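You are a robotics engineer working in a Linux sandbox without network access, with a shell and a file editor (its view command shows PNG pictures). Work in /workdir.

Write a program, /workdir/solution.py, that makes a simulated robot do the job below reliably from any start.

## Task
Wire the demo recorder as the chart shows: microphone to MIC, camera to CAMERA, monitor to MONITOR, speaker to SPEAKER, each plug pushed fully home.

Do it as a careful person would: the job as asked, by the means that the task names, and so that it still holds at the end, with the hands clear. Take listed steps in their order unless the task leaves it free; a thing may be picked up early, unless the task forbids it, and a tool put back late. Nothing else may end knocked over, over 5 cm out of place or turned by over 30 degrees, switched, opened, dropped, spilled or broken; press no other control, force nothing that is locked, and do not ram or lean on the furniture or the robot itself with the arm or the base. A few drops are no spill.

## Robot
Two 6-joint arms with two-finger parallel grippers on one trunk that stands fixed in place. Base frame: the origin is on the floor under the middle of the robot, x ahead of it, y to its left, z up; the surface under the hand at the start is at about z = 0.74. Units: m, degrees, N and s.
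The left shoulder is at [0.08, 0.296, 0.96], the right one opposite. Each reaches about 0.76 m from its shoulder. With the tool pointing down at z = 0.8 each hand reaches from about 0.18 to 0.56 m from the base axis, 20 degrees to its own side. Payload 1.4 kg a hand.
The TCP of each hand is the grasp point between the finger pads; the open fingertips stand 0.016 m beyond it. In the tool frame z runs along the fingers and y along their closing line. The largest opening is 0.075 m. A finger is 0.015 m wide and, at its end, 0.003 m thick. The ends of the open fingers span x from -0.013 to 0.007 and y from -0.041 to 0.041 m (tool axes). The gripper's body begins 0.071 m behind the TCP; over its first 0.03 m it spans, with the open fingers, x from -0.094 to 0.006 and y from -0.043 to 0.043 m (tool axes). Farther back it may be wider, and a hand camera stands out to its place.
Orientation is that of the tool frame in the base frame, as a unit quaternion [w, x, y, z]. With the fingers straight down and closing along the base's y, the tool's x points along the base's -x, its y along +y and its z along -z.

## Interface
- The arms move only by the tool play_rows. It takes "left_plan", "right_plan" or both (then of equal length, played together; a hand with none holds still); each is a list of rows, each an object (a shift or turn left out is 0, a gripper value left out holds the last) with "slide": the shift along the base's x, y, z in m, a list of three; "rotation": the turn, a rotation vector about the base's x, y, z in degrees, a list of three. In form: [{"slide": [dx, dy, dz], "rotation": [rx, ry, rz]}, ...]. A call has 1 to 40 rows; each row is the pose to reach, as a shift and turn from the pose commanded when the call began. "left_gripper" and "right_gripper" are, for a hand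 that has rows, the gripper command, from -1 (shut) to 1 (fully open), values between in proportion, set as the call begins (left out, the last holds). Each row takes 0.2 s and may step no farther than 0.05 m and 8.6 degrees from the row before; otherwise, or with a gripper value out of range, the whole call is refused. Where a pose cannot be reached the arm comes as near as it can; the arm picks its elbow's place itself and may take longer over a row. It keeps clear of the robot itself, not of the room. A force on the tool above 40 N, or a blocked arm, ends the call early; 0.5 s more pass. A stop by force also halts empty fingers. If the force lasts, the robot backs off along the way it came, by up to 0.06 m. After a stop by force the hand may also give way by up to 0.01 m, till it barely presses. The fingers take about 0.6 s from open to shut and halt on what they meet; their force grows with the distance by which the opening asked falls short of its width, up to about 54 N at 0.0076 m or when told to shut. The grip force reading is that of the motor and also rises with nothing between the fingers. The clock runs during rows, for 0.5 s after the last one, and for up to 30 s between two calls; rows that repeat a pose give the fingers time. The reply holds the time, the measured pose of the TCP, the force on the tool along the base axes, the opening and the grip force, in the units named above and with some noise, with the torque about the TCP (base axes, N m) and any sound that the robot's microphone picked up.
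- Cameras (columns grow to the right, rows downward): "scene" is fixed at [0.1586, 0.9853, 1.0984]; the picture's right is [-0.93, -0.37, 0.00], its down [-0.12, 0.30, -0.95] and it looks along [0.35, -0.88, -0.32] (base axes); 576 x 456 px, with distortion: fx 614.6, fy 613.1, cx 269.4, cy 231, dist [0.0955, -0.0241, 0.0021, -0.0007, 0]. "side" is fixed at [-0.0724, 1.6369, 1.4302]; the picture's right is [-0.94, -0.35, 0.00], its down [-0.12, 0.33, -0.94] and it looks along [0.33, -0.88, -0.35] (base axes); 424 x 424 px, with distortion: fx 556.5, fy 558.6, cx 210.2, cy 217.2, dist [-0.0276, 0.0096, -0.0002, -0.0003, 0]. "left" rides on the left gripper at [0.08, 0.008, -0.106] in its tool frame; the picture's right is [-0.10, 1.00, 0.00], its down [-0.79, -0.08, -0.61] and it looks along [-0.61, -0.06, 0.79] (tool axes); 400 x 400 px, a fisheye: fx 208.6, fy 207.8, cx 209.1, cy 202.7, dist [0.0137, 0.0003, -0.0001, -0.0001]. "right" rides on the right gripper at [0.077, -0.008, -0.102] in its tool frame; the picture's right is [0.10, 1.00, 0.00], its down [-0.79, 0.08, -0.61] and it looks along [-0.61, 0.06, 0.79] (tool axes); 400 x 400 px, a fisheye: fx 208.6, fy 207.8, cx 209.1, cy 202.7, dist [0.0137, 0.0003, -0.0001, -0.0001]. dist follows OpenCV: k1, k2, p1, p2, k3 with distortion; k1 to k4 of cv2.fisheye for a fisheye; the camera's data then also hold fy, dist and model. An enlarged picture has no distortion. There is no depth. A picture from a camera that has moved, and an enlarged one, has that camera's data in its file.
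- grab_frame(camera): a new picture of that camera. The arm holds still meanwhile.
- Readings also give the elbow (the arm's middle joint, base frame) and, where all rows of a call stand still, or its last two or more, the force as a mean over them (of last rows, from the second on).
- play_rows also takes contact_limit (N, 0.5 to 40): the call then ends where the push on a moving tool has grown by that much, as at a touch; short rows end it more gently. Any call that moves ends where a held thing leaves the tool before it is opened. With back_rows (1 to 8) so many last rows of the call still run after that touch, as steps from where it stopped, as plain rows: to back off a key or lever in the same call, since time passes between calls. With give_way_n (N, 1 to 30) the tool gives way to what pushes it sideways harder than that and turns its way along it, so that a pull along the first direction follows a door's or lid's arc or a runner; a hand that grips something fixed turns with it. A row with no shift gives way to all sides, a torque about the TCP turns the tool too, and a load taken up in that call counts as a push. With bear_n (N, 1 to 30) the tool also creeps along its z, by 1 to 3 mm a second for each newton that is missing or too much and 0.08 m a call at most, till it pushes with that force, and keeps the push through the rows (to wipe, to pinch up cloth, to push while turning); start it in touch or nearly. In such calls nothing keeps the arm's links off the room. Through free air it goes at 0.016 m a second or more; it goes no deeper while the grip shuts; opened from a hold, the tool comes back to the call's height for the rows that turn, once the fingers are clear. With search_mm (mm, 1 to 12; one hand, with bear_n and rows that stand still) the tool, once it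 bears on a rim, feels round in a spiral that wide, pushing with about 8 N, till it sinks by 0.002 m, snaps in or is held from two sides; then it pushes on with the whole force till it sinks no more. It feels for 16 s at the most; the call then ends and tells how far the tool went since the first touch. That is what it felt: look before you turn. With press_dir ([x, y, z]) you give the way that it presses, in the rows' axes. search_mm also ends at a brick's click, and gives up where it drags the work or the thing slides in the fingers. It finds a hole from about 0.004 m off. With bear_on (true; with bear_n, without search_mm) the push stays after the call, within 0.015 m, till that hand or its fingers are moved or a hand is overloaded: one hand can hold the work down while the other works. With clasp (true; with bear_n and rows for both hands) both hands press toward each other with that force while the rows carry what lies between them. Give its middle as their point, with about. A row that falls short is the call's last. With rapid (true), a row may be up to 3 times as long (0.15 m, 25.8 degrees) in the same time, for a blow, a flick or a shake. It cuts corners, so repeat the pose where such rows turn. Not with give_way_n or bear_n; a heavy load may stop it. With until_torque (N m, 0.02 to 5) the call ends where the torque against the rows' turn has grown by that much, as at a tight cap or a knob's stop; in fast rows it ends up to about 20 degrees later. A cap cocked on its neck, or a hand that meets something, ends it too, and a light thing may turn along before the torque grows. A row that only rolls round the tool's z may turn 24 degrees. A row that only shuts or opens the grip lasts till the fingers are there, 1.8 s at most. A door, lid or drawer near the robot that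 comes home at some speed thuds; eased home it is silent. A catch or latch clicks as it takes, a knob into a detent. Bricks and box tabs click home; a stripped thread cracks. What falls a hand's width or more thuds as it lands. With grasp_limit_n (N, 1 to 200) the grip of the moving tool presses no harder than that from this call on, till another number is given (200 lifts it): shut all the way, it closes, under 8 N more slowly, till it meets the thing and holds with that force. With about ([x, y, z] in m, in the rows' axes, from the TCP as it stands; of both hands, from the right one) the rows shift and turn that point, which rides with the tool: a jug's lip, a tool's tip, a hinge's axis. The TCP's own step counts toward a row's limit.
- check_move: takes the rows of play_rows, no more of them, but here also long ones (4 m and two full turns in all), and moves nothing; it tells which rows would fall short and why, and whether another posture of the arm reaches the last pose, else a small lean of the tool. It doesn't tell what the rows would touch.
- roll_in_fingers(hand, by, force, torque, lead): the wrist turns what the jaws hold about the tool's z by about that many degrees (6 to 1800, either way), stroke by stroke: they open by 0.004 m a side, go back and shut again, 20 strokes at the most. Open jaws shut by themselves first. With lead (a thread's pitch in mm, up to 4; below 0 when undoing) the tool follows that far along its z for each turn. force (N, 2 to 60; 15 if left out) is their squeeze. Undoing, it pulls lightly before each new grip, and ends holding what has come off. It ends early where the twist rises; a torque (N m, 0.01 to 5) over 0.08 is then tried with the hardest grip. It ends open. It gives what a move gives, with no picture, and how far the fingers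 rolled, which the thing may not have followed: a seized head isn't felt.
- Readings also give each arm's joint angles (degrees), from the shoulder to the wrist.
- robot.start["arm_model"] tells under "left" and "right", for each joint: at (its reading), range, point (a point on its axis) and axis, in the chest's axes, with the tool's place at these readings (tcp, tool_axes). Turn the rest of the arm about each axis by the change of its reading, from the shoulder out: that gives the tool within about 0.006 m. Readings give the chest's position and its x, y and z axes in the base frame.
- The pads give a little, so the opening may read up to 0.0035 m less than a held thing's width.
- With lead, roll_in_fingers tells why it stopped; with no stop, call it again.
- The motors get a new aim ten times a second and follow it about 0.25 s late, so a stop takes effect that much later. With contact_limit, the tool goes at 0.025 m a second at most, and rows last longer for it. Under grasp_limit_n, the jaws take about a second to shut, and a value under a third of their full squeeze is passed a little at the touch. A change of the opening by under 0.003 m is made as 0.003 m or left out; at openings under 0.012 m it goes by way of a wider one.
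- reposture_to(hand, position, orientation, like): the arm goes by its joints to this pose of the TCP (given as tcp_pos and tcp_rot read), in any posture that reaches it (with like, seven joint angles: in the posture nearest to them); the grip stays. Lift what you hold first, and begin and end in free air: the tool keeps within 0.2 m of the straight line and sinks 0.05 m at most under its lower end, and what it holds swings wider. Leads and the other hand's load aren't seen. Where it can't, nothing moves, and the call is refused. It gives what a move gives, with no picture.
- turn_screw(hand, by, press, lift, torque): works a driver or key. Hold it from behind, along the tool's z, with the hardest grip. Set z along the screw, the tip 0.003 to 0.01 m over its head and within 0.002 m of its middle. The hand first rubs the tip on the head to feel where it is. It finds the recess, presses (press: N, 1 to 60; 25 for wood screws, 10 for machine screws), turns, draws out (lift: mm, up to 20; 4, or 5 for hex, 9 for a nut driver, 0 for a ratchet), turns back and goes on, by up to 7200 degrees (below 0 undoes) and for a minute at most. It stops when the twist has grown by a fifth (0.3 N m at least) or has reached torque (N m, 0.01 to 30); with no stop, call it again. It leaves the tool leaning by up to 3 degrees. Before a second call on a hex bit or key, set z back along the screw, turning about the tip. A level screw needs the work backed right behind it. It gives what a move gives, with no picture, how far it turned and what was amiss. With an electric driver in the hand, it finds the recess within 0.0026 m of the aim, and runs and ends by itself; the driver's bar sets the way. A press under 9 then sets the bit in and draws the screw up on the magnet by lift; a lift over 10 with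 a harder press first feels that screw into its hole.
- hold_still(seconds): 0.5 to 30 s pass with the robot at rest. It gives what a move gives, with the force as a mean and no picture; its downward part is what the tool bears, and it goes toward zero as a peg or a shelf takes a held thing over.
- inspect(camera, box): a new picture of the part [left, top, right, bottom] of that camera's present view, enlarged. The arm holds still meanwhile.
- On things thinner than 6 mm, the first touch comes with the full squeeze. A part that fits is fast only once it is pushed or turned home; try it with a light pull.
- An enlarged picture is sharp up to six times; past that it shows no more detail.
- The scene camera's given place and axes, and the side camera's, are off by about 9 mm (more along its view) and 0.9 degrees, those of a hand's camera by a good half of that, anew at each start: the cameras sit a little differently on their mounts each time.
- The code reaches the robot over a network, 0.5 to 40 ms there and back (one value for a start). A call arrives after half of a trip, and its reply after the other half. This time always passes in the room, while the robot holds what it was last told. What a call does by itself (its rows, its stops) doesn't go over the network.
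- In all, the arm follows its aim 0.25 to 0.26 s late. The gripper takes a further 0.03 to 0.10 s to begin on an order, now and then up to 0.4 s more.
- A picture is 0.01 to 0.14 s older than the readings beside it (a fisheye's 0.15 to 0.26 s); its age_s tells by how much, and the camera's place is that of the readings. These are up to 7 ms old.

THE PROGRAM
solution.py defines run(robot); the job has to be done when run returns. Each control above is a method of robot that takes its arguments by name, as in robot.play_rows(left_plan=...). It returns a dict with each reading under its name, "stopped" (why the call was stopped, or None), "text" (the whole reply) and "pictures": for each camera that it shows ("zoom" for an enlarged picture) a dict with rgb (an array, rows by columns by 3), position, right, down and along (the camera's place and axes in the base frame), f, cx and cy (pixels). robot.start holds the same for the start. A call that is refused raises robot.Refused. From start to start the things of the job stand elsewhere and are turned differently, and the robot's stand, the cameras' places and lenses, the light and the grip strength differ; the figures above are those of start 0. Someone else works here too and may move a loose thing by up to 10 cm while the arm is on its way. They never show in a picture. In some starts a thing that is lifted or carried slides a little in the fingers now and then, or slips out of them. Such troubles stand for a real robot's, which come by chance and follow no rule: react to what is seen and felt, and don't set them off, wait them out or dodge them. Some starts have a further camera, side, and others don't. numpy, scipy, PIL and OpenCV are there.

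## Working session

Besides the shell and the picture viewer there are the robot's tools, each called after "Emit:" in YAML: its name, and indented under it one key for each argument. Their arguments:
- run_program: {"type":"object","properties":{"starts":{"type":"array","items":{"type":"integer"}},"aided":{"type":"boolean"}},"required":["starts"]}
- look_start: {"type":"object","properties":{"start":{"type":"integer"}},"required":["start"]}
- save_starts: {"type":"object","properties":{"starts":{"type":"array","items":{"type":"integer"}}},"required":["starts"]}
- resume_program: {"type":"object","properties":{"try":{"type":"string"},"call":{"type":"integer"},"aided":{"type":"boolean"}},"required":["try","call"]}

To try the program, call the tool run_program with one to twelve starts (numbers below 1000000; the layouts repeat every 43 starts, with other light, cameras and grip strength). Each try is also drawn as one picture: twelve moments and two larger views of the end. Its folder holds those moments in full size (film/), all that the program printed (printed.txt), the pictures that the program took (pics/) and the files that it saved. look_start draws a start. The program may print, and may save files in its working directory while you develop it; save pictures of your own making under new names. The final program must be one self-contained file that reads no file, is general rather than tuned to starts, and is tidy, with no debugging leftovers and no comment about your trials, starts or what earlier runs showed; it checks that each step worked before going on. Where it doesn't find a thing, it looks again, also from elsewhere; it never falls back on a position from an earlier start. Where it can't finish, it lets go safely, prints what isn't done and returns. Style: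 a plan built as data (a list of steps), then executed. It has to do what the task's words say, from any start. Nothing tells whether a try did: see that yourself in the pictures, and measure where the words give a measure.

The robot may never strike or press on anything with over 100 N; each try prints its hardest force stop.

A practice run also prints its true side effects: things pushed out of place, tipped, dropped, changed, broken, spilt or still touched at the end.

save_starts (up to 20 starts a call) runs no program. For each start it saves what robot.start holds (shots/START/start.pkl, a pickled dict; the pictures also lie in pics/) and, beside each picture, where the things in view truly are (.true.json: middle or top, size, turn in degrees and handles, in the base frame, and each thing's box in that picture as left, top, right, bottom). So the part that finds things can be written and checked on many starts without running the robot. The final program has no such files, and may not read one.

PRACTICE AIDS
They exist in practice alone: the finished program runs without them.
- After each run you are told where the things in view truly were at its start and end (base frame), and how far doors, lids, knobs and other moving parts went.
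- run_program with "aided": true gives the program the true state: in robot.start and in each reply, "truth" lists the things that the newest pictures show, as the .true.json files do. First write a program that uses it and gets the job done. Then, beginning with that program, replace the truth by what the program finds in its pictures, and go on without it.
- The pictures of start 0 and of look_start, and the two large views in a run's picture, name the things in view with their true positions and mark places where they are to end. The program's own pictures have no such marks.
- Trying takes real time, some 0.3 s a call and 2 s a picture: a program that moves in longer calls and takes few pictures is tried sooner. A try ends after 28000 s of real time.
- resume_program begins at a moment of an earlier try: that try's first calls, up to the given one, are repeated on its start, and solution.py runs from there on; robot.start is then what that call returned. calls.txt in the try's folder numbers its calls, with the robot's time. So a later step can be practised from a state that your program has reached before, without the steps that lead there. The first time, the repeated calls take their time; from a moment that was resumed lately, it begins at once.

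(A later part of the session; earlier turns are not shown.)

```bash
cd /workdir; cat src/e_job.py
```

```text
# ---------------------------------------------------------------- the job

# One plug to put in: the hand, the lead, the socket, and the side (1 is left) from which the plug comes. A plug that
# can't be taken from behind as it lies is first laid down at `stage` (x, y, heading). The `first` plug of a lead may
# draw that along a `track` (x, z), so that the second plug comes to lie under it. A `neighbour` is a lead that still
# lies loose beside it, and may be in the way.
Connect = namedtuple("Connect", "hand lead socket side stage first track neighbour", defaults=(False, None, None))
# A lead to lift from the hand's side of the devices and lay out before them, in that hand's lane.
Fetch = namedtuple("Fetch", "hand lead")
# The hanging lead travels along `track` (x, z) and is laid along a `line` (x, y, heading) that begins at the held plug;
# the cable leaves that at `heading`.
Lane = namedtuple("Lane", "track line heading")
LANES = {"left": Lane((-0.04, 0.37), (-0.1, -0.03, -100), -112), "right": Lane((-0.11, 0.35), (-0.135, -0.2, -90), -90)}

TWO_HANDED_PLAN = [Connect("left", RED, "MIC", 1, (-0.135, 0.22, -50), True, (-0.12, 0.15), GREY),
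                   Connect("left", RED, "microphone", 1, (-0.11, 0.24, 30)),
                   Connect("left", GREY, "CAMERA", 1, (-0.135, 0.32, -50), True, (-0.14, 0.15)),
                   Connect("left", GREY, "camera", 1, (-0.14, 0.2, 20)),
                   Connect("right", BLACK, "MONITOR", -1, (-0.135, -0.2, 50), True, (-0.12, 0.15), GREEN),
                   Connect("right", BLACK, "monitor", -1, (-0.11, -0.21, -30)),
                   Connect("right", GREEN, "SPEAKER", -1, (-0.135, -0.26, 50), True, (-0.12, 0.15)),
                   Connect("right", GREEN, "speaker", -1, (-0.115, -0.25, -30))]
# For a bench that is turned so far to the left that the right arm reaches no socket.
LEFT_HANDED_PLAN = [Fetch("left", RED),
                    Connect("left", RED, "microphone", -1, (-0.095, -0.01, 45), True),
                    Connect("left", RED, "MIC", -1, (-0.1, 0.0, -50)),
                    Fetch("left", GREY),
                    Connect("left", GREY, "camera", -1, (-0.095, -0.01, 50), True),
                    Connect("left", GREY, "CAMERA", -1, (-0.11, -0.07, -50)),
                    Fetch("right", BLACK),
                    Connect("left", BLACK, "MONITOR", -1, (-0.1, -0.06, 50), True),
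                    Connect("left", BLACK, "monitor", -1, (-0.11, -0.22, -30)),
                    Connect("left", GREEN, "SPEAKER", -1, (-0.12, -0.26, 0), True, (-0.1, 0.15)),
                    Connect("left", GREEN, "speaker", -1, (-0.115, -0.27, -30))]

# Ways to hold a plug from behind, best first: the grip's pitch on it, and how far behind the middle of its body the
# fingers pinch it. A steep hand needs less room, but meets the device while the plug is still `short` of home. A round
# plug also goes in with the hand rolled to one side.
Hold = namedtuple("Hold", "pitch pinch short roll", defaults=(0, 0))
HOLDS = [Hold(0, 0.007), Hold(-6, 0.007), Hold(-12, 0.007), Hold(-15, 0.009), Hold(-17, 0.011), Hold(-20, 0.013),
         Hold(-23, 0.003, 0.01), Hold(-28, -0.001, 0.017)]
ROLLS = (0, -18, 18)

# How far a plug may be from where it is thought to be: along, across and up; roll, pitch and heading.
ON_BENCH = np.array((0.005, 0.005, 0.0005, DEG, DEG, 10 * DEG))
IN_FINGERS = (0.002, 0.0003, 0.0012, DEG, 4 * DEG, 0.7 * DEG)
IN_SOCKET = (0.004, 0.0005, 0.0005, DEG, DEG, DEG)
# The way of the upper plug while a hanging lead is laid out along x.
LAYING = ((0.25, 0, 0.3), (0.18, 0, 0.21), (0.1, 0, 0.11), (0, 0, 0.04))
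DROOP = np.array([0, 0, 0.0007])
AHEAD, ACROSS = np.array([1.0, 0, 0]), np.array([0, 1.0, 1])
FORCES = (4, 7, 11, 15, 18, 20, 25, 29, 31, 31, 31)
STEADY_FORCE = 20
BENDING = np.array([0.00029, 0, 0.00019])
ROCKING = np.array([(0, 0, 0), (0, 0, -3), (0, 0, -4), (0, 0, 0), (0, 0, 3), (0, 0, 0), (0, 2, -1), (0, 2.5, 0),
                    (0, 0, 0), (0, -2, -1), (0, -2.5, 0), (0, 0, 0)])


def socket_pose(name):
    return level(0, SOCKETS[name][0] / 1000, SOCKET_HEIGHT, 0)


def tip_of(lead, roll=0):
    """The end of the pin in the plug's frame, with axes that are level while the plug is rolled so."""
    return pose((BODY_END + lead.pin_length, 0, 0), -roll * DEG * AHEAD)


def held_in(hold):
    """The pose in the grip of a plug that is held so."""
    return grip_pose(0, 0, 0, 0, -hold.pitch) @ pose(hold.pinch * AHEAD)


def behind(hold):
    """The grip's heading on a plug that is taken for this hold, and its place along that."""
    return 0, 0.001 - hold.pinch


def raised(grip, height):
    return pose((0, 0, height)) @ grip


def on_bench(grip, opening):
    """The same pose at the height where the fingertips touch the bench."""
    ends = corners((-0.0055, 0.0065), (-opening / 2, opening / 2), (0.0155,))
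    return raised(grip, -apply(grip @ TOOL_IN_GRIP, ends)[:, 2].min())


def is_home(plug, snapped):
    """A plug is home if it snapped and stayed, or if its body is flush with the panel."""
    return plug is not None and -plug[0, 3] - BODY_END < (0.005 if snapped else 0.0005)


def among_devices(plug):
    """Whether a plug's cable leads straight in between the devices."""
    x, y, _ = apply(plug, (-0.1, 0, 0))
    return x > 0 and max(abs(y), abs(plug[1, 3])) < 0.28 and abs(heading_of(plug)) > 150


class Wiring:
    """The state of the job, and the skills that its steps are made of."""

    def __init__(self, robot):
        self.readings, self.obstacles = dict(robot.start), list(FIXTURES)
        self.arms = {name: Arm(robot, self.readings, name, self.obstacles) for name in ("left", "right")}
        self.robot, self.row, self.ready, self.tipping = robot, None, set(), 1
        self.last_seen, self.plugged, self.lodged, self.lifts = {}, set(), set(), Counter()
        self.cramped = self.from_behind = False

    # -- getting the bearings

    @staticmethod
    def home_ground(arm):
        """The y from which an arm looks about: beyond the middle of the row, if that passes close by its shoulder."""
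        return -0.28 * arm.side * (apply(inverse(arm.row), arm.chain.points[0])[0] > -0.31)

    def find_devices(self, arm):
        """Looks at the panels from a safe distance until their lettering is recognised."""
        views = [View(picture) for name, picture in self.readings["pictures"].items() if name != "side"]
        for attempt in range(9):
            rows = [self.row] if self.row is not None and attempt < 3 else guess_rows(views)
            if not rows:
                x, y = ((0.3, 0.27), (0.34, 0.15), (0.24, 0.42))[attempt % 3]
                with suppress(Trouble):
                    arm.go(raised(arm.grip, 1.05 - arm.tool_read[2, 3]),
                           inverse(arm.row) @ grip_pose(x, arm.side * y, 1.05, 0, -8))
                views = [View(self.robot.grab_frame(camera=name)["pictures"][name]) for name in ("scene", *self.arms)]
                continue
            row = rows[attempt // 3 % len(rows)]
            for each in self.arms.values():
                if each.name not in self.ready:
                    each.assume(row)
                if each is not arm:
                    self.park(each)
            with suppress(Trouble):
                y = self.home_ground(arm) + arm.side * (0.13, 0.03, 0.22)[attempt % 3]
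                arm.travel(arm.nearest(-0.13, y, 0.17, 0, 4))
            view = arm.look()
            for turn in (0, 6, -6, 12, -12):
                arm.assume(row @ level(0, 0, 0, turn))
                if arm.register(view, 0.08, 8):
                    row = arm.tool_read @ GRIP_IN_TOOL @ inverse(arm.grip)
                    self.row = level(*row[:2, 3], BENCH_HEIGHT, heading_of(row))
                    return
            view.frame = view.read
            views.append(view)
        raise Trouble("the devices were not found")

    def calibrate(self, arm):
        """Teaches the arm where its camera and its fingertips truly are."""
        self.find_devices(arm)
        side, tips, sights = arm.side, False, 0
        for x, y, z, heading, pitch in ((-0.1, 0.05, 0.12, 0, 0), (-0.11, 0.2, 0.08, 0, -32), (-0.1, 0.26, 0.12, 0, 0),
                                        (-0.12, 0.3, 0.08, -40, 0), (-0.12, 0.1, 0.08, 45, 0),
                                        (-0.14, 0.22, 0.045, 0, -24), (-0.09, 0.17, 0.05, 0, 0)):
            try:
                arm.travel(arm.nearest(x, self.home_ground(arm) + side * y, z, side * heading, pitch))
            except Trouble:
                continue
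            sights += arm.register(arm.look(), 0.03)
            lens, fingers = (arm.grip @ TOOL_IN_GRIP @ arm.camera)[:3, 3], arm.grip[:3, 3]
            beyond = fingers + (fingers - lens) * fingers[2] / (lens[2] - fingers[2])
            tips = tips or pitch < 0 and beyond[0] < -0.025 and arm.calibrate_fingertips()
        if sights < 3 or not tips:
            raise Trouble(f"the {arm.name} arm could not get its bearings")
        self.ready.add(arm.name)

    def choose_plan(self):
        """The plan that suits the place of the devices."""
        left, right = self.arms.values()
        with suppress(Trouble):
            self.calibrate(left)
        if self.row is None:
            self.find_devices(left)
        right.assume(self.row)
        grip = socket_pose("MONITOR") @ inverse(held_in(HOLDS[0]) @ pose(BODY_END * AHEAD))
        return TWO_HANDED_PLAN if right.room(grip, 0) > 0.02 else LEFT_HANDED_PLAN

    # -- finding a plug

    def masked(self, arm, view, margin=0.002):
        """Mask of what the hand, the devices and the seated plugs cover in a picture."""
        boxes = [np.array(box) + (-0.003, 0.003) for box in self.obstacles]
        parts = [corners(xs, ys, zs) for xs, span, zs in boxes
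                 for cuts in [np.linspace(*span, 1 + int(np.ptp(span) / 0.08 + 1))] for ys in zip(cuts, cuts[1:])]
        return arm.hidden(view, margin) | view.cover(parts)

    def look_down(self, arm, x, y, height):
        """Brings the camera over a place on the bench, as nearly as the arm can."""
        for up, back, heading, pitch in itertools.product((0, 0.04), (-0.02, 0.03, -0.07, 0.08, 0.13),
                                                          (0, 35 * np.sign(y), arm.azimuth((x, y))), (-32, -17, -2)):
            grip = level(x, y, height + up, heading) @ grip_pose(-back, 0, 0, 0, pitch)
            if arm.suits(grip, FULL_OPENING, 0.025, 0.015):
                return arm.travel(grip, FULL_OPENING)
        raise Trouble("no view of that place")

    def survey(self, arm, lead, place, height):
        """Looks down on a place: likely poses of this lead's plugs round it."""
        try:
            self.look_down(arm, *place, height)
        except Trouble:
            return []
        view = arm.look()
        arm.register(view)
        return [guess for _, guess in spot_plugs(view, lead, self.masked(arm, view))]

    def identify(self, arm, lead, guess):
        """The exact pose of a plug that lies about there, or None if there is none."""
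        view = arm.zoom(guess[:3, 3], 0.05)
        hidden, fits = self.masked(arm, view), []
        for flip in (0, 180):
            plug, agreed = fit_lying(view, lead, guess @ level(0, 0, 0, flip), ON_BENCH, hidden)
            behind = level(*plug[:2, 3], plug[2, 3] - 0.002, heading_of(plug))
            cable = plastic_on(view, lead, hidden, behind, (-0.043, -0.031), (-0.007, 0.008))
            fits.append((agreed + 0.4 * cable.max(1).mean(), agreed, plug))
        _, agreed, plug = max(fits, key=lambda one: one[0])
        return plug if agreed > 0.6 else None

    def find_plug(self, arm, lead, side, first, usual):
        """A loose plug of the lead: the one that was last seen or, of an untouched lead, the one toward the robot."""
        spare = None
        expected = self.last_seen.get(lead, np.array((-0.25, usual[1]) if first else usual))
        elsewhere = np.array([(-0.1, 0.27), (-0.08, 0.47), (-0.1, 0.1), (0.08, 0.42), (-0.1, -0.05)]) * (1, side)
        for count, place in enumerate([self.last_seen.get(lead, usual), usual, *elsewhere]):
            guesses = self.survey(arm, lead, place, 0.1 if count < 2 else 0.14)
            for guess in sorted(guesses, key=lambda one: np.linalg.norm(one[:2, 3] - expected)):
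                if np.linalg.norm(guess[:2, 3] - place) > 0.07:
                    place = guess[:2, 3]
                    guess = min(self.survey(arm, lead, place, 0.1), default=guess,
                                key=lambda one: np.linalg.norm(one[:2, 3] - place))
                plug = self.identify(arm, lead, guess)
                if plug is not None and (not first or plug[0, 3] < 0.03 or abs(heading_of(plug)) > 90):
                    self.last_seen[lead] = plug[:2, 3]
                    return plug
                spare = spare if plug is None else plug
        if spare is None:
            raise Trouble(f"no loose {lead.colour} plug was found")
        return spare

    def in_the_way(self, arm, step, plug):
        """Whether the neighbouring lead lies where the fingers will close on this plug, or where it is to be laid."""
        view = arm.look()
        hidden, half = self.masked(arm, view), step.lead.body[0] / 2 + 0.011
        near = [plastic_on(view, step.neighbour, hidden, level(*plug[:3, 3], heading_of(plug)), xs, (-width, width))
                for xs, width in (((-0.02, BODY_END - 0.002), half), ((-0.055, -0.02), 0.01))]
        return (sum((patch > 0.6).sum() for patch in near) > 25
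                or any(score > 0.6 and abs(other[1, 3]) < abs(step.stage[1]) + 0.06
                       for score, other in spot_plugs(view, step.neighbour, hidden)))

    def crossed(self, arm, step):
        """Whether the two leads touch, while the neighbour's near plug is free to be lifted."""
        self.look_down(arm, 0.055, 0.41 * arm.side, 0.22)
        arm.locate()
        patch = level(0, 0.42 * arm.side, 0.003, 0), (-0.16, 0.3), (-0.16, 0.16)
        views = [arm.zoom((x, 0.42 * arm.side, 0), 0.14) for x in (-0.03, 0.19)]
        own, other = (np.max([plastic_on(view, lead, self.masked(arm, view), *patch) for view in views], axis=0) > 0.6
                      for lead in (step.lead, step.neighbour))
        other = streaks(other)
        apart = cv2.distanceTransform(np.uint8(~other), cv2.DIST_L2, 3)
        contacts = np.argwhere(streaks(own & (apart > 2.5)) & (apart < 8))
        return len(contacts) > 20 and np.linalg.norm(contacts - np.argwhere(other)[0], axis=1).min() > 50

    # -- taking and laying down

    def choose_grasp(self, arm, lead, plug, ways, pitches, rolls, skews):
        """The least awkward free and reachable pose of the grip on a lying plug, or None.

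        A way to take it is the grip's heading on the plug and its place along that.
        """
        arm.narrow(self.span(lead))
        options, stubborn = itertools.product(ways, pitches, rolls, skews), 14 if lead.body[0] > 0.02 else 45
< truncated lines 273-447 >
... plug's pose in the grip, from a picture of it in the fingers."""
        hidden, best = arm.hidden(view, 0.0005), (held, 0)
        for pitch in (0, 10, -10, 20, -20):
            plug, agreed = fit_plug(view, lead, grip @ pose(turn=(0, pitch * DEG, 0)) @ held, spread, hidden,
                                    (0.003, 0.002, 0.001, 0.001))
            if agreed > best[1] + 0.15:
                best = inverse(grip) @ plug, agreed
            if best[1] > 0.8:
                break
        held, agreed = best
        *_, high, roll, rise, turn = gap(np.eye(4), inverse(held_in(hold)) @ held) / (1, 1, 1, DEG, DEG, DEG)
        square = np.hypot(roll, turn) < 9 and -(15 if agreed > 0.8 else 9) < rise < 9 and abs(high) < 0.005
        if agreed < 0.5 or not square:
            raise Trouble("the plug has slid in the fingers")
        return held

    def feel(self, arm, tip):
        """The true pose of the plug's tip while the arm bends under its push."""
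        for search in (0.015, 0.03, 0.009):
            grip = arm.grip_under_load(search)
            if grip is not None:
                return grip @ tip
        raise Trouble("the panel is out of sight")

    def push(self, arm, tip, seen, places, forces):
        """Leads the plug's tip, level, from where it was seen through these places, pushing with these forces."""
        bend, path = arm.grip @ tip @ inverse(seen), [arm.joints]
        strains = [arm.strain((arm.grip @ tip)[:3, 3], force) for force in forces]
        for place in places:
            path.append(arm.joints_for(bend @ pose(place) @ inverse(tip), path[-1])[0])
        arm.follow(np.add(arm.led(path[1:]), strains))

    def stand_off(self, arm, tip, place):
        """Brings the plug's tip to a place: level if the arm has room for that, else nose down or farther on."""
        poses = [grip_pose(x, *place[1:], 0, pitch) @ inverse(tip)
                 for pitch in (0, -6, -12, -20, -30) for x in sorted({place[0], max(place[0], -0.017)})]
        goal = next((grip for grip in poses if arm.suits(grip, arm.opening, 0.004, 0.003)), poses[0])
        path = abs(gap(goal, arm.grip)[1]) < 0.07 and arm.route([goal], 0.008)
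        if path:
            arm.drive(path)
        else:
            arm.travel(goal)

    def touch(self, arm, lead, tip, place):
        """Brings the plug's tip straight up to a place on the panel and sets it on lightly; its pose there."""
        for distance in (0.026, 0.016, 0.006):
            self.stand_off(arm, tip, place - distance * AHEAD)
            if distance < 0.02:
                arm.locate(0.007)
        if not self.holds(arm, lead):
            raise Trouble("the plug has slipped out")
        self.push(arm, tip, arm.grip @ tip, place + np.outer(np.arange(-3, 4) * 0.001, AHEAD),
                  np.outer((0, 0, 0, 0, 1, 2.5, FORCES[0]), AHEAD))
        return self.feel(arm, tip)

    def measure_hold(self, arm, step, hold, held):
        """Where the plug truly sits in the grip: seen against the bench, and its tip touched on the panel."""
        lead, above = step.lead, socket_pose(step.socket)[:3, 3] + (0, 0, 0.01)
        if not self.holds(arm, lead):
            raise Trouble("the plug has slipped out")
        view, grip = arm.zoom(apply(arm.grip @ held, (0.004, 0, 0)), 0.032), arm.grip
        held = self.see_hold(arm, lead, hold, held, view, grip, IN_FINGERS)
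        for _ in range(3):
            seen = self.touch(arm, lead, held @ tip_of(lead, hold.roll), above)[:3, 3]
            arm.relax()
            clear = 0.005 < seen[2] - SOCKET_HEIGHT < 0.02
            if clear:
                held = self.see_hold(arm, lead, hold, held @ pose(-seen[0] * AHEAD), view, grip,
                                     (0.0003, *IN_FINGERS[1:]))
            if clear and seen[0] < 0.0045:
                return held
            above = above + (0, 0, 0.8 * (SOCKET_HEIGHT + 0.01 - seen[2]))
        raise Missed("the plug's tip did not meet the panel")

    def enter(self, arm, lead, tip, centre):
        """Feels for the socket with the plug's tip until that sinks in; its pose then."""
        share, aim = np.linspace(0, 1, 36), centre
        spiral = np.sin(np.pi * share)[:, None] * np.c_[0 * share, np.cos(24 * share), np.sin(24 * share)]
        for radius in (0.0025, 0.003, 0.004, 0.004, 0.006, 0.009):
            seen = self.touch(arm, lead, tip, aim)
            miss = (seen[:3, 3] - centre) * ACROSS
            if seen[0, 3] < lead.entry and np.linalg.norm(miss) < radius:
                self.push(arm, tip, seen, centre + radius * spiral, np.outer([2.5] * 35 + [FORCES[0]], AHEAD))
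                seen = self.feel(arm, tip)
            if seen[0, 3] > lead.entry and np.linalg.norm((seen[:3, 3] - centre) * ACROSS) < 0.006:
                return seen
            aim = aim - 0.7 * miss
            arm.relax()
        raise Missed("the plug did not find the socket")

    def press_home(self, arm, step, hold, tip, seen):
        """Feeds the plug in with no more force than it takes, rocking it where it sticks, till it snaps home.

        The snap can come a little before the end, so the push goes on till the plug sinks no more.
        """
        centre = socket_pose(step.socket)[:3, 3] + DROOP
        level_now, held_force, stride = 0, FORCES[0], 0.003
        deepest = step.lead.pin_length + (-hold.short - 0.004 if hold.short else 0.005)
        for _ in range(40):
            force, depth, snapped = FORCES[level_now], seen[0, 3], arm.heard_snap
            if snapped:
                forces = np.outer([np.clip(force, 15, STEADY_FORCE)] * 2, AHEAD)
            elif force > STEADY_FORCE:
                aside = (0, 0, 2 * (level_now % 3 - 1) * (force == FORCES[-1]))
                forces = np.outer((18, force, force, force, 16), AHEAD) + aside
            else:
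                forces = force * AHEAD + (ROCKING if force > 12 else ROCKING[:1])
            places = centre + (depth + stride) * AHEAD + np.outer(forces[:, 0] - held_force, BENDING)
            held_force = 0
            with suppress(Trouble):
                self.push(arm, tip, seen, places, forces)
                held_force = forces[-1, 0]
            seen = self.feel(arm, tip)
            sunk = seen[0, 3] - depth
            stride = 0.002 if arm.heard_snap else np.clip(1.3 * sunk, 0.002, 0.006)
            level_now += sunk < 0.0012 and not arm.heard_snap
            if seen[0, 3] > 0.003:
                self.lodged.add(step)
            elif force > 12 and step not in self.lodged:
                arm.relax()
                raise Missed("the plug stood on the socket's rim")
            if snapped and sunk < 0.0006 or level_now == len(FORCES) or seen[0, 3] > deepest:
                break
        arm.relax()

    def insert(self, arm, step, hold, held):
        """Carries the held plug to its socket, finds that with its tip, and pushes the plug in."""
        centre, arm.heard_snap = socket_pose(step.socket)[:3, 3] + DROOP, False
        for tries_left in (2, 1, 0):
            self.carry(arm, step, hold)
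            try:
                held = self.measure_hold(arm, step, hold, held)
                tip = held @ tip_of(step.lead, hold.roll)
                return self.press_home(arm, step, hold, tip, self.enter(arm, step.lead, tip, centre))
            except Missed:
                if not tries_left:
                    raise
                tip = held @ tip_of(step.lead, hold.roll)
                self.stand_off(arm, tip, (arm.grip @ tip)[:3, 3] - 0.025 * AHEAD)

    def let_go(self, arm, step):
        """Leaves the plug in its socket; True if it is home."""
        arm.set_opening(self.span(step.lead))
        x, y, z, heading, pitch, _ = arm.numbers(arm.grip)
        arm.go(arm.nearest(x - 0.02, y, z + 0.05, heading, pitch, arm.opening))
        return is_home(self.seen_in_socket(arm, step), arm.heard_snap)

    def seen_in_socket(self, arm, step):
        """The pose of the plug that sticks in the step's socket, or None."""
        lead, home, fits = step.lead, socket_pose(step.socket) @ pose((-BODY_END, 0, 0)), [(None, 0)]
        for x, aside, z, pitch in ((-0.075, 0, 0.095, -18), (-0.06, -0.015, 0.11, -28), (-0.04, 0.015, 0.12, -32)):
            try:
                arm.travel(arm.nearest(x, home[1, 3] + aside, z, 0, pitch), FULL_OPENING)
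            except Trouble:
                continue
            if not arm.locate(0.007):
                continue
            view = arm.zoom(apply(home, (-0.01, 0, 0)), 0.045)
            for out in np.arange(0, lead.pin_length, 0.006):
                fits.append(fit_plug(view, lead, home @ pose(-out * AHEAD), IN_SOCKET, arm.hidden(view, 0.001)))
            if max(agreed for _, agreed in fits) > 0.8:
                break
        plug, agreed = max(fits, key=lambda result: result[1])
        return plug if agreed > 0.55 else None

    def push_again(self, arm, step, plug):
        """Takes a plug that sticks in its socket and pushes it home."""
        hold = self.choose_hold(arm, step, (plug @ tip_of(step.lead))[0, 3])
        grip = pose(plug[:3, 3], hold.roll * DEG * AHEAD) @ inverse(held_in(hold))
        tip = held_in(hold) @ tip_of(step.lead, hold.roll)
        arm.travel(raised(grip, 0.03), self.span(step.lead))
        for height in (0.008, 0):
            arm.locate()
            arm.go(raised(grip, height), stride=0.008)
        arm.set_opening(0)
        if not self.holds(arm, step.lead):
            raise Trouble("the fingers did not get the plug")
        arm.heard_snap = False
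        self.press_home(arm, step, hold, tip, self.feel(arm, tip))

    # -- the steps of the plan

    def put_down(self, arm, lead):
        """Lays the held plug on the bench, where the arm has room to take it again."""
        x, y, _, heading = arm.numbers(arm.grip)[:4]
        if self.home_ground(arm) and y > 0.02:
            if lead in self.plugged:
                y = 0
            else:
                with suppress(Trouble):
                    return self.lay_in_lane(arm, lead)
        self.lay_at(arm, lead, ([grip_pose(np.clip(x, -0.14, limit), y, 0, heading, pitch)]
                                for pitch in (0, -12, -24, -32)
                                for limit in (-0.1 if abs(y) < 0.33 else x, -0.085, -0.07)))

    def recover(self, arm, step):
        """After a mishap: lays down what the hand holds, or leaves it in its socket, and lifts the hand."""
        with suppress(Trouble):
            arm.relax()
        if arm.holding and step not in self.lodged and not self.cramped:
            with suppress(Trouble):
                self.put_down(arm, step.lead)
        if arm.holding:
            self.last_seen[step.lead] = arm.grip[:2, 3]
        arm.set_opening(max(arm.opening, self.span(step.lead)))
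        with suppress(Trouble):
            arm.go(raised(arm.grip, max(0.005, 0.07 - arm.grip[2, 3])))

    def fetch(self, arm, step):
        """One try at fetching a lead; True once it is seen to lie in its lane."""
        if step.lead in self.plugged:
            return True
        plug = self.find_plug(arm, step.lead, arm.side, True, (-0.06, 0.36 * arm.side))
        if plug[0, 3] < 0 and abs(plug[1, 3] - LANES[arm.name].line[1]) < 0.1:
            return True
        self.take(arm, step.lead, plug, self.any_grasp(arm, step.lead, plug))
        self.lay_in_lane(arm, step.lead)
        return False

    def connect(self, arm, step):
        """One try at putting a plug in; True once it is seen to be home."""
        plug = self.seen_in_socket(arm, step) if step in self.lodged else None
        if plug is not None:
            if is_home(plug, False):
                return True
            self.push_again(arm, step, plug)
            return self.let_go(arm, step)
        self.lodged.discard(step)
        usual = (-0.06, 0.39 * step.side) if step.first else step.stage[:2]
        plug = self.find_plug(arm, step.lead, step.side, step.first, usual)
        if step.first and among_devices(plug) and self.lifts[step.lead] < 5:
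            self.lay_aside(arm, step.lead, plug[:2, 3])
            return False
        if step.neighbour and self.lifts[step.neighbour] < 3:
            if self.in_the_way(arm, step, plug) or self.crossed(arm, step):
                self.lay_aside(arm, step.neighbour, plug[:2, 3])
                return False
            self.lifts[step.neighbour] = 3
        hold = self.choose_hold(arm, step, -0.006)
        grip = self.choose_grasp(arm, step.lead, plug, [behind(hold)], hold.pitch + np.array((0, 5, -3)), [0],
                                 (0, 7, -7, 14, -14, 21, -21))
        if grip is None or plug[2, 2] < 0.5 or self.cramped or step.first and abs(heading_of(plug)) > 145:
            self.turn_round(arm, step, plug)
            return False
        pinched = inverse(grip) @ level(*grip[:2, 3], step.lead.body[1] / 2, heading_of(grip))
        held = pinched @ pose(hold.pinch * AHEAD)
        self.take(arm, step.lead, plug, grip)
        if not self.holds(arm, step.lead):
            raise Trouble("the plug has turned in the fingers")
        self.insert(arm, step, hold, held)
        return self.let_go(arm, step)

    def carry_out(self, step):
        """Carries out one step of the plan, beginning it anew after a mishap."""
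        arm, trouble, plugging = self.arms[step.hand], Trouble("it did not get there"), isinstance(step, Connect)
        if plugging and not step.first and step.lead not in self.plugged:
            raise Trouble("the lead's other plug is not in")
        if arm.name not in self.ready:
            self.calibrate(arm)
        for other in self.arms.values():
            if other is not arm:
                self.park(other)
        self.cramped = False
        for _ in range(10):
            try:
                if (self.connect if plugging else self.fetch)(arm, step):
                    break
            except Trouble as mishap:
                trouble, self.cramped = mishap, isinstance(mishap, Cramped)
                with suppress(Trouble):
                    self.recover(arm, step)
        else:
            raise trouble
        if plugging:
            y = socket_pose(step.socket)[1, 3]
            self.obstacles.append(((-0.05, 0), (y - 0.011, y + 0.011), (0.03, 0.048)))
            self.last_seen.pop(step.lead, None)
            self.plugged.add(step.lead)

    def park(self, arm):
        """Swings an arm to its side, high over the bench and clear of the devices."""
        if arm.side * arm.tool_read[1, 3] > 0.38 and arm.tool_read[2, 3] > BENCH_HEIGHT + 0.17:
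            if arm.clearance(arm.grip, arm.opening) > 0.02:
                return
        for x, y, z in ((0.28, 0.45, 0.95), (0.06, 0.57, 0.95), (0.2, 0.42, 0.97)):
            grip = inverse(arm.row) @ grip_pose(x, arm.side * y, z, 20 * arm.side, -32)
            if arm.suits(grip, FULL_OPENING, 0.03):
                with suppress(Trouble):
                    return arm.travel(grip, FULL_OPENING)
```

```bash
cd /workdir; sed -n 268,450p src/e_job.py
```

```text
        A way to take it is the grip's heading on the plug and its place along that.
        """
        arm.narrow(self.span(lead))
        options, stubborn = itertools.product(ways, pitches, rolls, skews), 14 if lead.body[0] > 0.02 else 45

        def awkwardness(option):
            (flip, along), _, roll, skew = option
            return 15 * (flip and abs(along) > 0.008) + 2.5 * abs(roll) + abs(skew) + 2.5 * max(0, abs(skew) - stubborn)

        for (flip, along), pitch, roll, skew in sorted(options, key=awkwardness):
            x, y, _ = apply(plug, (along, 0, 0))
            grip = on_bench(grip_pose(x, y, 0, heading_of(plug) + flip + skew, pitch, roll), self.span(lead))
            if all(arm.suits(raised(grip, height), self.span(lead), 0.004) for height in (0, 0.04, 0.07)):
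                return grip
        return None

    def any_grasp(self, arm, lead, plug):
        """A pose of the grip in which a plug can at least be moved, from its front if that can be done."""
        grip = self.choose_grasp(arm, lead, plug, ((180, 0), behind(HOLDS[0]), (180, 0.01), (180, -0.011)),
                                 (-24, -32, -12, 0, 10, 17, -45), (0, 12, -12, 20, -20),
                                 (0, 7, -7, 14, -14, 21, -21, 32, -32, 38, -38, 45, -45))
        if grip is None:
            raise Trouble(f"the {lead.colour} plug is out of reach")
        return raised(grip, 0.0065 * self.cramped)

    @staticmethod
    def span(lead):
        return lead.body[0] + 0.016

    @staticmethod
    def holds(arm, lead):
        return abs(arm.opening + 0.0014 - lead.body[0]) < 0.0016

    def take(self, arm, lead, plug, grip):
        """Picks a plug up from the bench."""
        skew, self.cramped = abs(plug[:2, 0] @ grip[:2, 1]), False
        arm.travel(raised(grip, 0.03), opening=self.span(lead) + 0.03 * max(0, skew - 0.36))
        arm.locate()
        view = arm.zoom(plug[:3, 3], 0.04)
        seen, agreed = fit_lying(view, lead, plug, 0.4 * ON_BENCH, arm.hidden(view, 0.001), (8, 16, 24))
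        if agreed < 0.35:
            raise Trouble("the plug is no longer there")
        if agreed > 0.6:
            (pitch, roll), heading = np.arcsin(seen[2, :2]) / DEG, heading_of(plug)
            roll *= 0.65 * (lead.body[0] != lead.body[1] and 12 < abs(roll) < 50)
            grip = (resting(lead, *seen[:2, 3], heading, pitch * (pitch < -5), roll)
                    @ inverse(resting(lead, *plug[:2, 3], heading)) @ grip)
            if roll:
                grip = max(grip, on_bench(grip, arm.opening), key=lambda one: one[2, 3])
        arm.go(raised(grip, 0.012), raised(grip, -0.002), stride=0.01, touching=True)
        if gap(arm.grip, grip)[2] > 0.003:
            raise Cramped("something lies under the fingers")
        arm.set_opening(0)
        if arm.opening > lead.body[0] + 0.0015 + 0.03 * skew * (skew > 0.4):
            raise Cramped("the fingers closed on more than the plug")
        self.from_behind = plug[:2, 0] @ grip[:2, 0] > 0
        ends = np.outer((RELIEF_END - 0.008, 0, BODY_END + lead.pin_length), unit(np.r_[grip[:2, 0], 0]))
        arm.carried = apply(GRIP_IN_TOOL @ inverse(grip), plug[:3, 3] + (ends if self.from_behind else -ends))
        arm.go(raised(grip, 0.035))
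        if arm.opening < lead.body[1] - 0.003:
            raise Trouble("the fingers did not get the plug")

    def tip_over(self, arm, lead, grip):
        """Rolls a flat plug that stands between the open fingers onto a broad face, each time to the other side."""
        self.tipping, touch = -self.tipping, (arm.opening - lead.body[1]) / 2
        arc = ((0, 0.013), (touch, 0.014), (touch + 0.011, 0.018), (touch + 0.024, 0.019))
        for way in (self.tipping, -self.tipping):
            path = arm.route([pose(way * aside * grip[:3, 1]) @ raised(grip, up) for aside, up in arc], 0.004, 0.003)
            if path is not None:
                return arm.drive(path)

    def lay_down(self, arm, lead):
        """Lowers the hand to the bench where it is, lets go, sees that the plug lies flat, and rises."""
        grip, upright = on_bench(arm.grip, self.span(lead)), 0.009 < arm.opening < lead.body[0] - 0.006
        arm.go(raised(grip, 0.012), raised(grip, 0.001), stride=0.015, touching=True)
        arm.set_opening(self.span(lead) + 0.008)
        self.last_seen[lead] = grip[:2, 3]
        if upright:
            self.tip_over(arm, lead, grip)
        arm.go(raised(arm.grip, 0.06))

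    def lay_at(self, arm, lead, ways):
        """Carries the held plug along the first of these ways (lists of poses) that is free, and lays it down."""
        for *vias, end in ways:
            end = on_bench(end, self.span(lead))
            if all(arm.suits(raised(end, height), self.span(lead) + 0.008, spare=0.007) for height in (0, 0.03)):
                path = arm.route(vias + [raised(end, 0.03)])
                if path is not None:
                    arm.drive(path)
                    return self.lay_down(arm, lead)
        raise Trouble("there is no room to lay the plug down")

    def turn_round(self, arm, step, plug):
        """Lays a plug where and so that it can be taken from behind."""
        grip = self.any_grasp(arm, step.lead, plug)
        heading, pitch, roll = arm.numbers(grip)[3:]
        side, (*stop, wanted) = step.side, step.stage
        via = (-0.14, side * max(side * plug[1, 3], side * stop[1] + 0.1))
        if not step.first or abs(heading_of(plug)) < 135:
            via = stop
        ahead = arm.azimuth(stop)
        self.take(arm, step.lead, plug, grip)
        wanted += 180 * (not self.from_behind)
        self.lay_at(arm, step.lead, ([arm.nearest(*via, 0.05, (heading + end) / 2, min(pitch, -20), arm.opening),
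                                      grip_pose(*stop, 0, end, pitch, roll)]
                                     for end in np.linspace(ahead + wrap(wanted - ahead), ahead, 26)))

    def lay_out(self, arm, lead, places, heading):
        """Hangs the held lead at these places, its cable leaving the plug at about this heading, and lays it down."""
        way, heading, skipped = [arm.grip], heading + 180 * self.from_behind, 0
        offset = grip_pose(0.04 if self.from_behind else -0.04, 0, 0, 0, -24)
        options = sorted(itertools.product(range(0, 61, 12), (1, 0.85, 0.7, 0.5, 0)),
                         key=lambda option: option[0] - 60 * option[1])
        for place in places:
            ahead = arm.azimuth(place)
            frames = [grip_pose(*place, ahead, lean) @ level(0, 0, 0, share * wrap(heading - ahead))
                      for lean, share in options] + [pose(place, (way[-1] @ inverse(offset))[:3, :3])]
            found = list(itertools.islice((one for one in frames @ offset if arm.suits(one, lead.body[0], 0.014, 0.012)
                                           and arm.route([*way[1:], one], 0.016)), 1))
            way, skipped = way + found, 0 if found else skipped + 1
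            if skipped > 2:
                break
        if skipped:
            raise Trouble("there is no way to lay the lead out")
        arm.go(*way[1:], stride=0.016)
        self.lay_down(arm, lead)

    def lay_in_lane(self, arm, lead):
        """Lifts the held lead clear of the bench, carries it past the robot's stand, and lays it in the hand's lane."""
        (x, y), ((ahead, height), (*end, along), heading) = arm.grip[:2, 3], LANES[arm.name]
        laying = apply(level(*end, 0, along), LAYING)
        lift = [(x + 0.05, y, 0.14), (ahead + 0.07, y, 0.23), (ahead + 0.08, y, height), (ahead, y, height),
                (ahead, (y + laying[0, 1]) / 2, height)]
        self.lay_out(arm, lead, [*lift, *laying], heading)

    def lay_aside(self, arm, lead, clear_of):
        """Lifts a whole lead off the bench by its near plug, and lays it out straight, away from a place."""
        self.lifts[lead] += 1
        plug = self.find_plug(arm, lead, arm.side, True, (-0.06, clear_of[1]))
        x, y = plug[:2, 3]
        rise = arm.side * max(arm.side * y, 0.35)
        lift = [(x + 0.05, (y + rise) / 2, 0.15)]
        if among_devices(plug):
            lift = [(-0.1, y, 0.1), (-0.09, y, 0.33), (-0.05, rise, 0.33)]
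        lane = pose((-0.1, arm.side * (0.5 if abs(clear_of[1]) < 0.44 else 0.36), 0))
        self.take(arm, lead, plug, self.any_grasp(arm, lead, plug))
        self.lay_out(arm, lead, [*lift, (0.06, rise, 0.31), *apply(lane, LAYING)], 0)

    # -- putting a plug in

    def choose_hold(self, arm, step, depth):
        """The best hold in which the arm has room to push the plug on from where its tip is so deep in the socket."""
        lead, socket = step.lead, socket_pose(step.socket)
        arm.narrow(self.span(lead))
        rolls = ROLLS if lead.body[0] == lead.body[1] else ROLLS[:1]
        holds = [hold._replace(roll=roll) for hold in HOLDS for roll in rolls
                 if hold.short <= 0.6 * max(0, lead.pin_length - max(depth, 0))]
        for spare, hold in itertools.product((0.013, 0.008, 0.004, 0, -0.004), holds):
            grips = (socket @ pose(end * AHEAD) @ inverse(held_in(hold) @ tip_of(lead, hold.roll))
                     for end in (depth, lead.pin_length - hold.short))
            if all(arm.suits(grip, self.span(lead), -0.004, spare) for grip in grips):
                return hold
        raise Trouble("the arm has no room before the socket")

    def carry(self, arm, step, hold):
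        """Brings the held plug over the open bench near its socket; a first plug draws the lead after it."""
        start, end, side = arm.grip[1, 3], socket_pose(step.socket)[1, 3], step.side
        if self.home_ground(arm):
            end = min(end, 0.08)
        front = arm.nearest(-0.1, end + 0.025 * side, 0.06, 0, -30 + 0.6 * hold.pitch, arm.opening)
        if step.track is None or side * (start - end) < 0.08:
            return arm.travel(front)
        x, z = step.track
        way = [(x, y, z, side * max(-95, side * arm.azimuth((x, y)) - 100), -10 + hold.pitch)
               for y in (start - 0.03 * side, end)] + [(max(x, -0.085), end, min(z, 0.1), -30 * side, -15 + hold.pitch)]
        arm.go(*(arm.nearest(*stop, arm.opening) for stop in way), front)

    def see_hold(self, arm, lead, hold, held, view, grip, spread):
        """The plug's pose in the grip, from a picture of it in the fingers."""
        hidden, best = arm.hidden(view, 0.0005), (held, 0)
        for pitch in (0, 10, -10, 20, -20):
            plug, agreed = fit_plug(view, lead, grip @ pose(turn=(0, pitch * DEG, 0)) @ held, spread, hidden,
```

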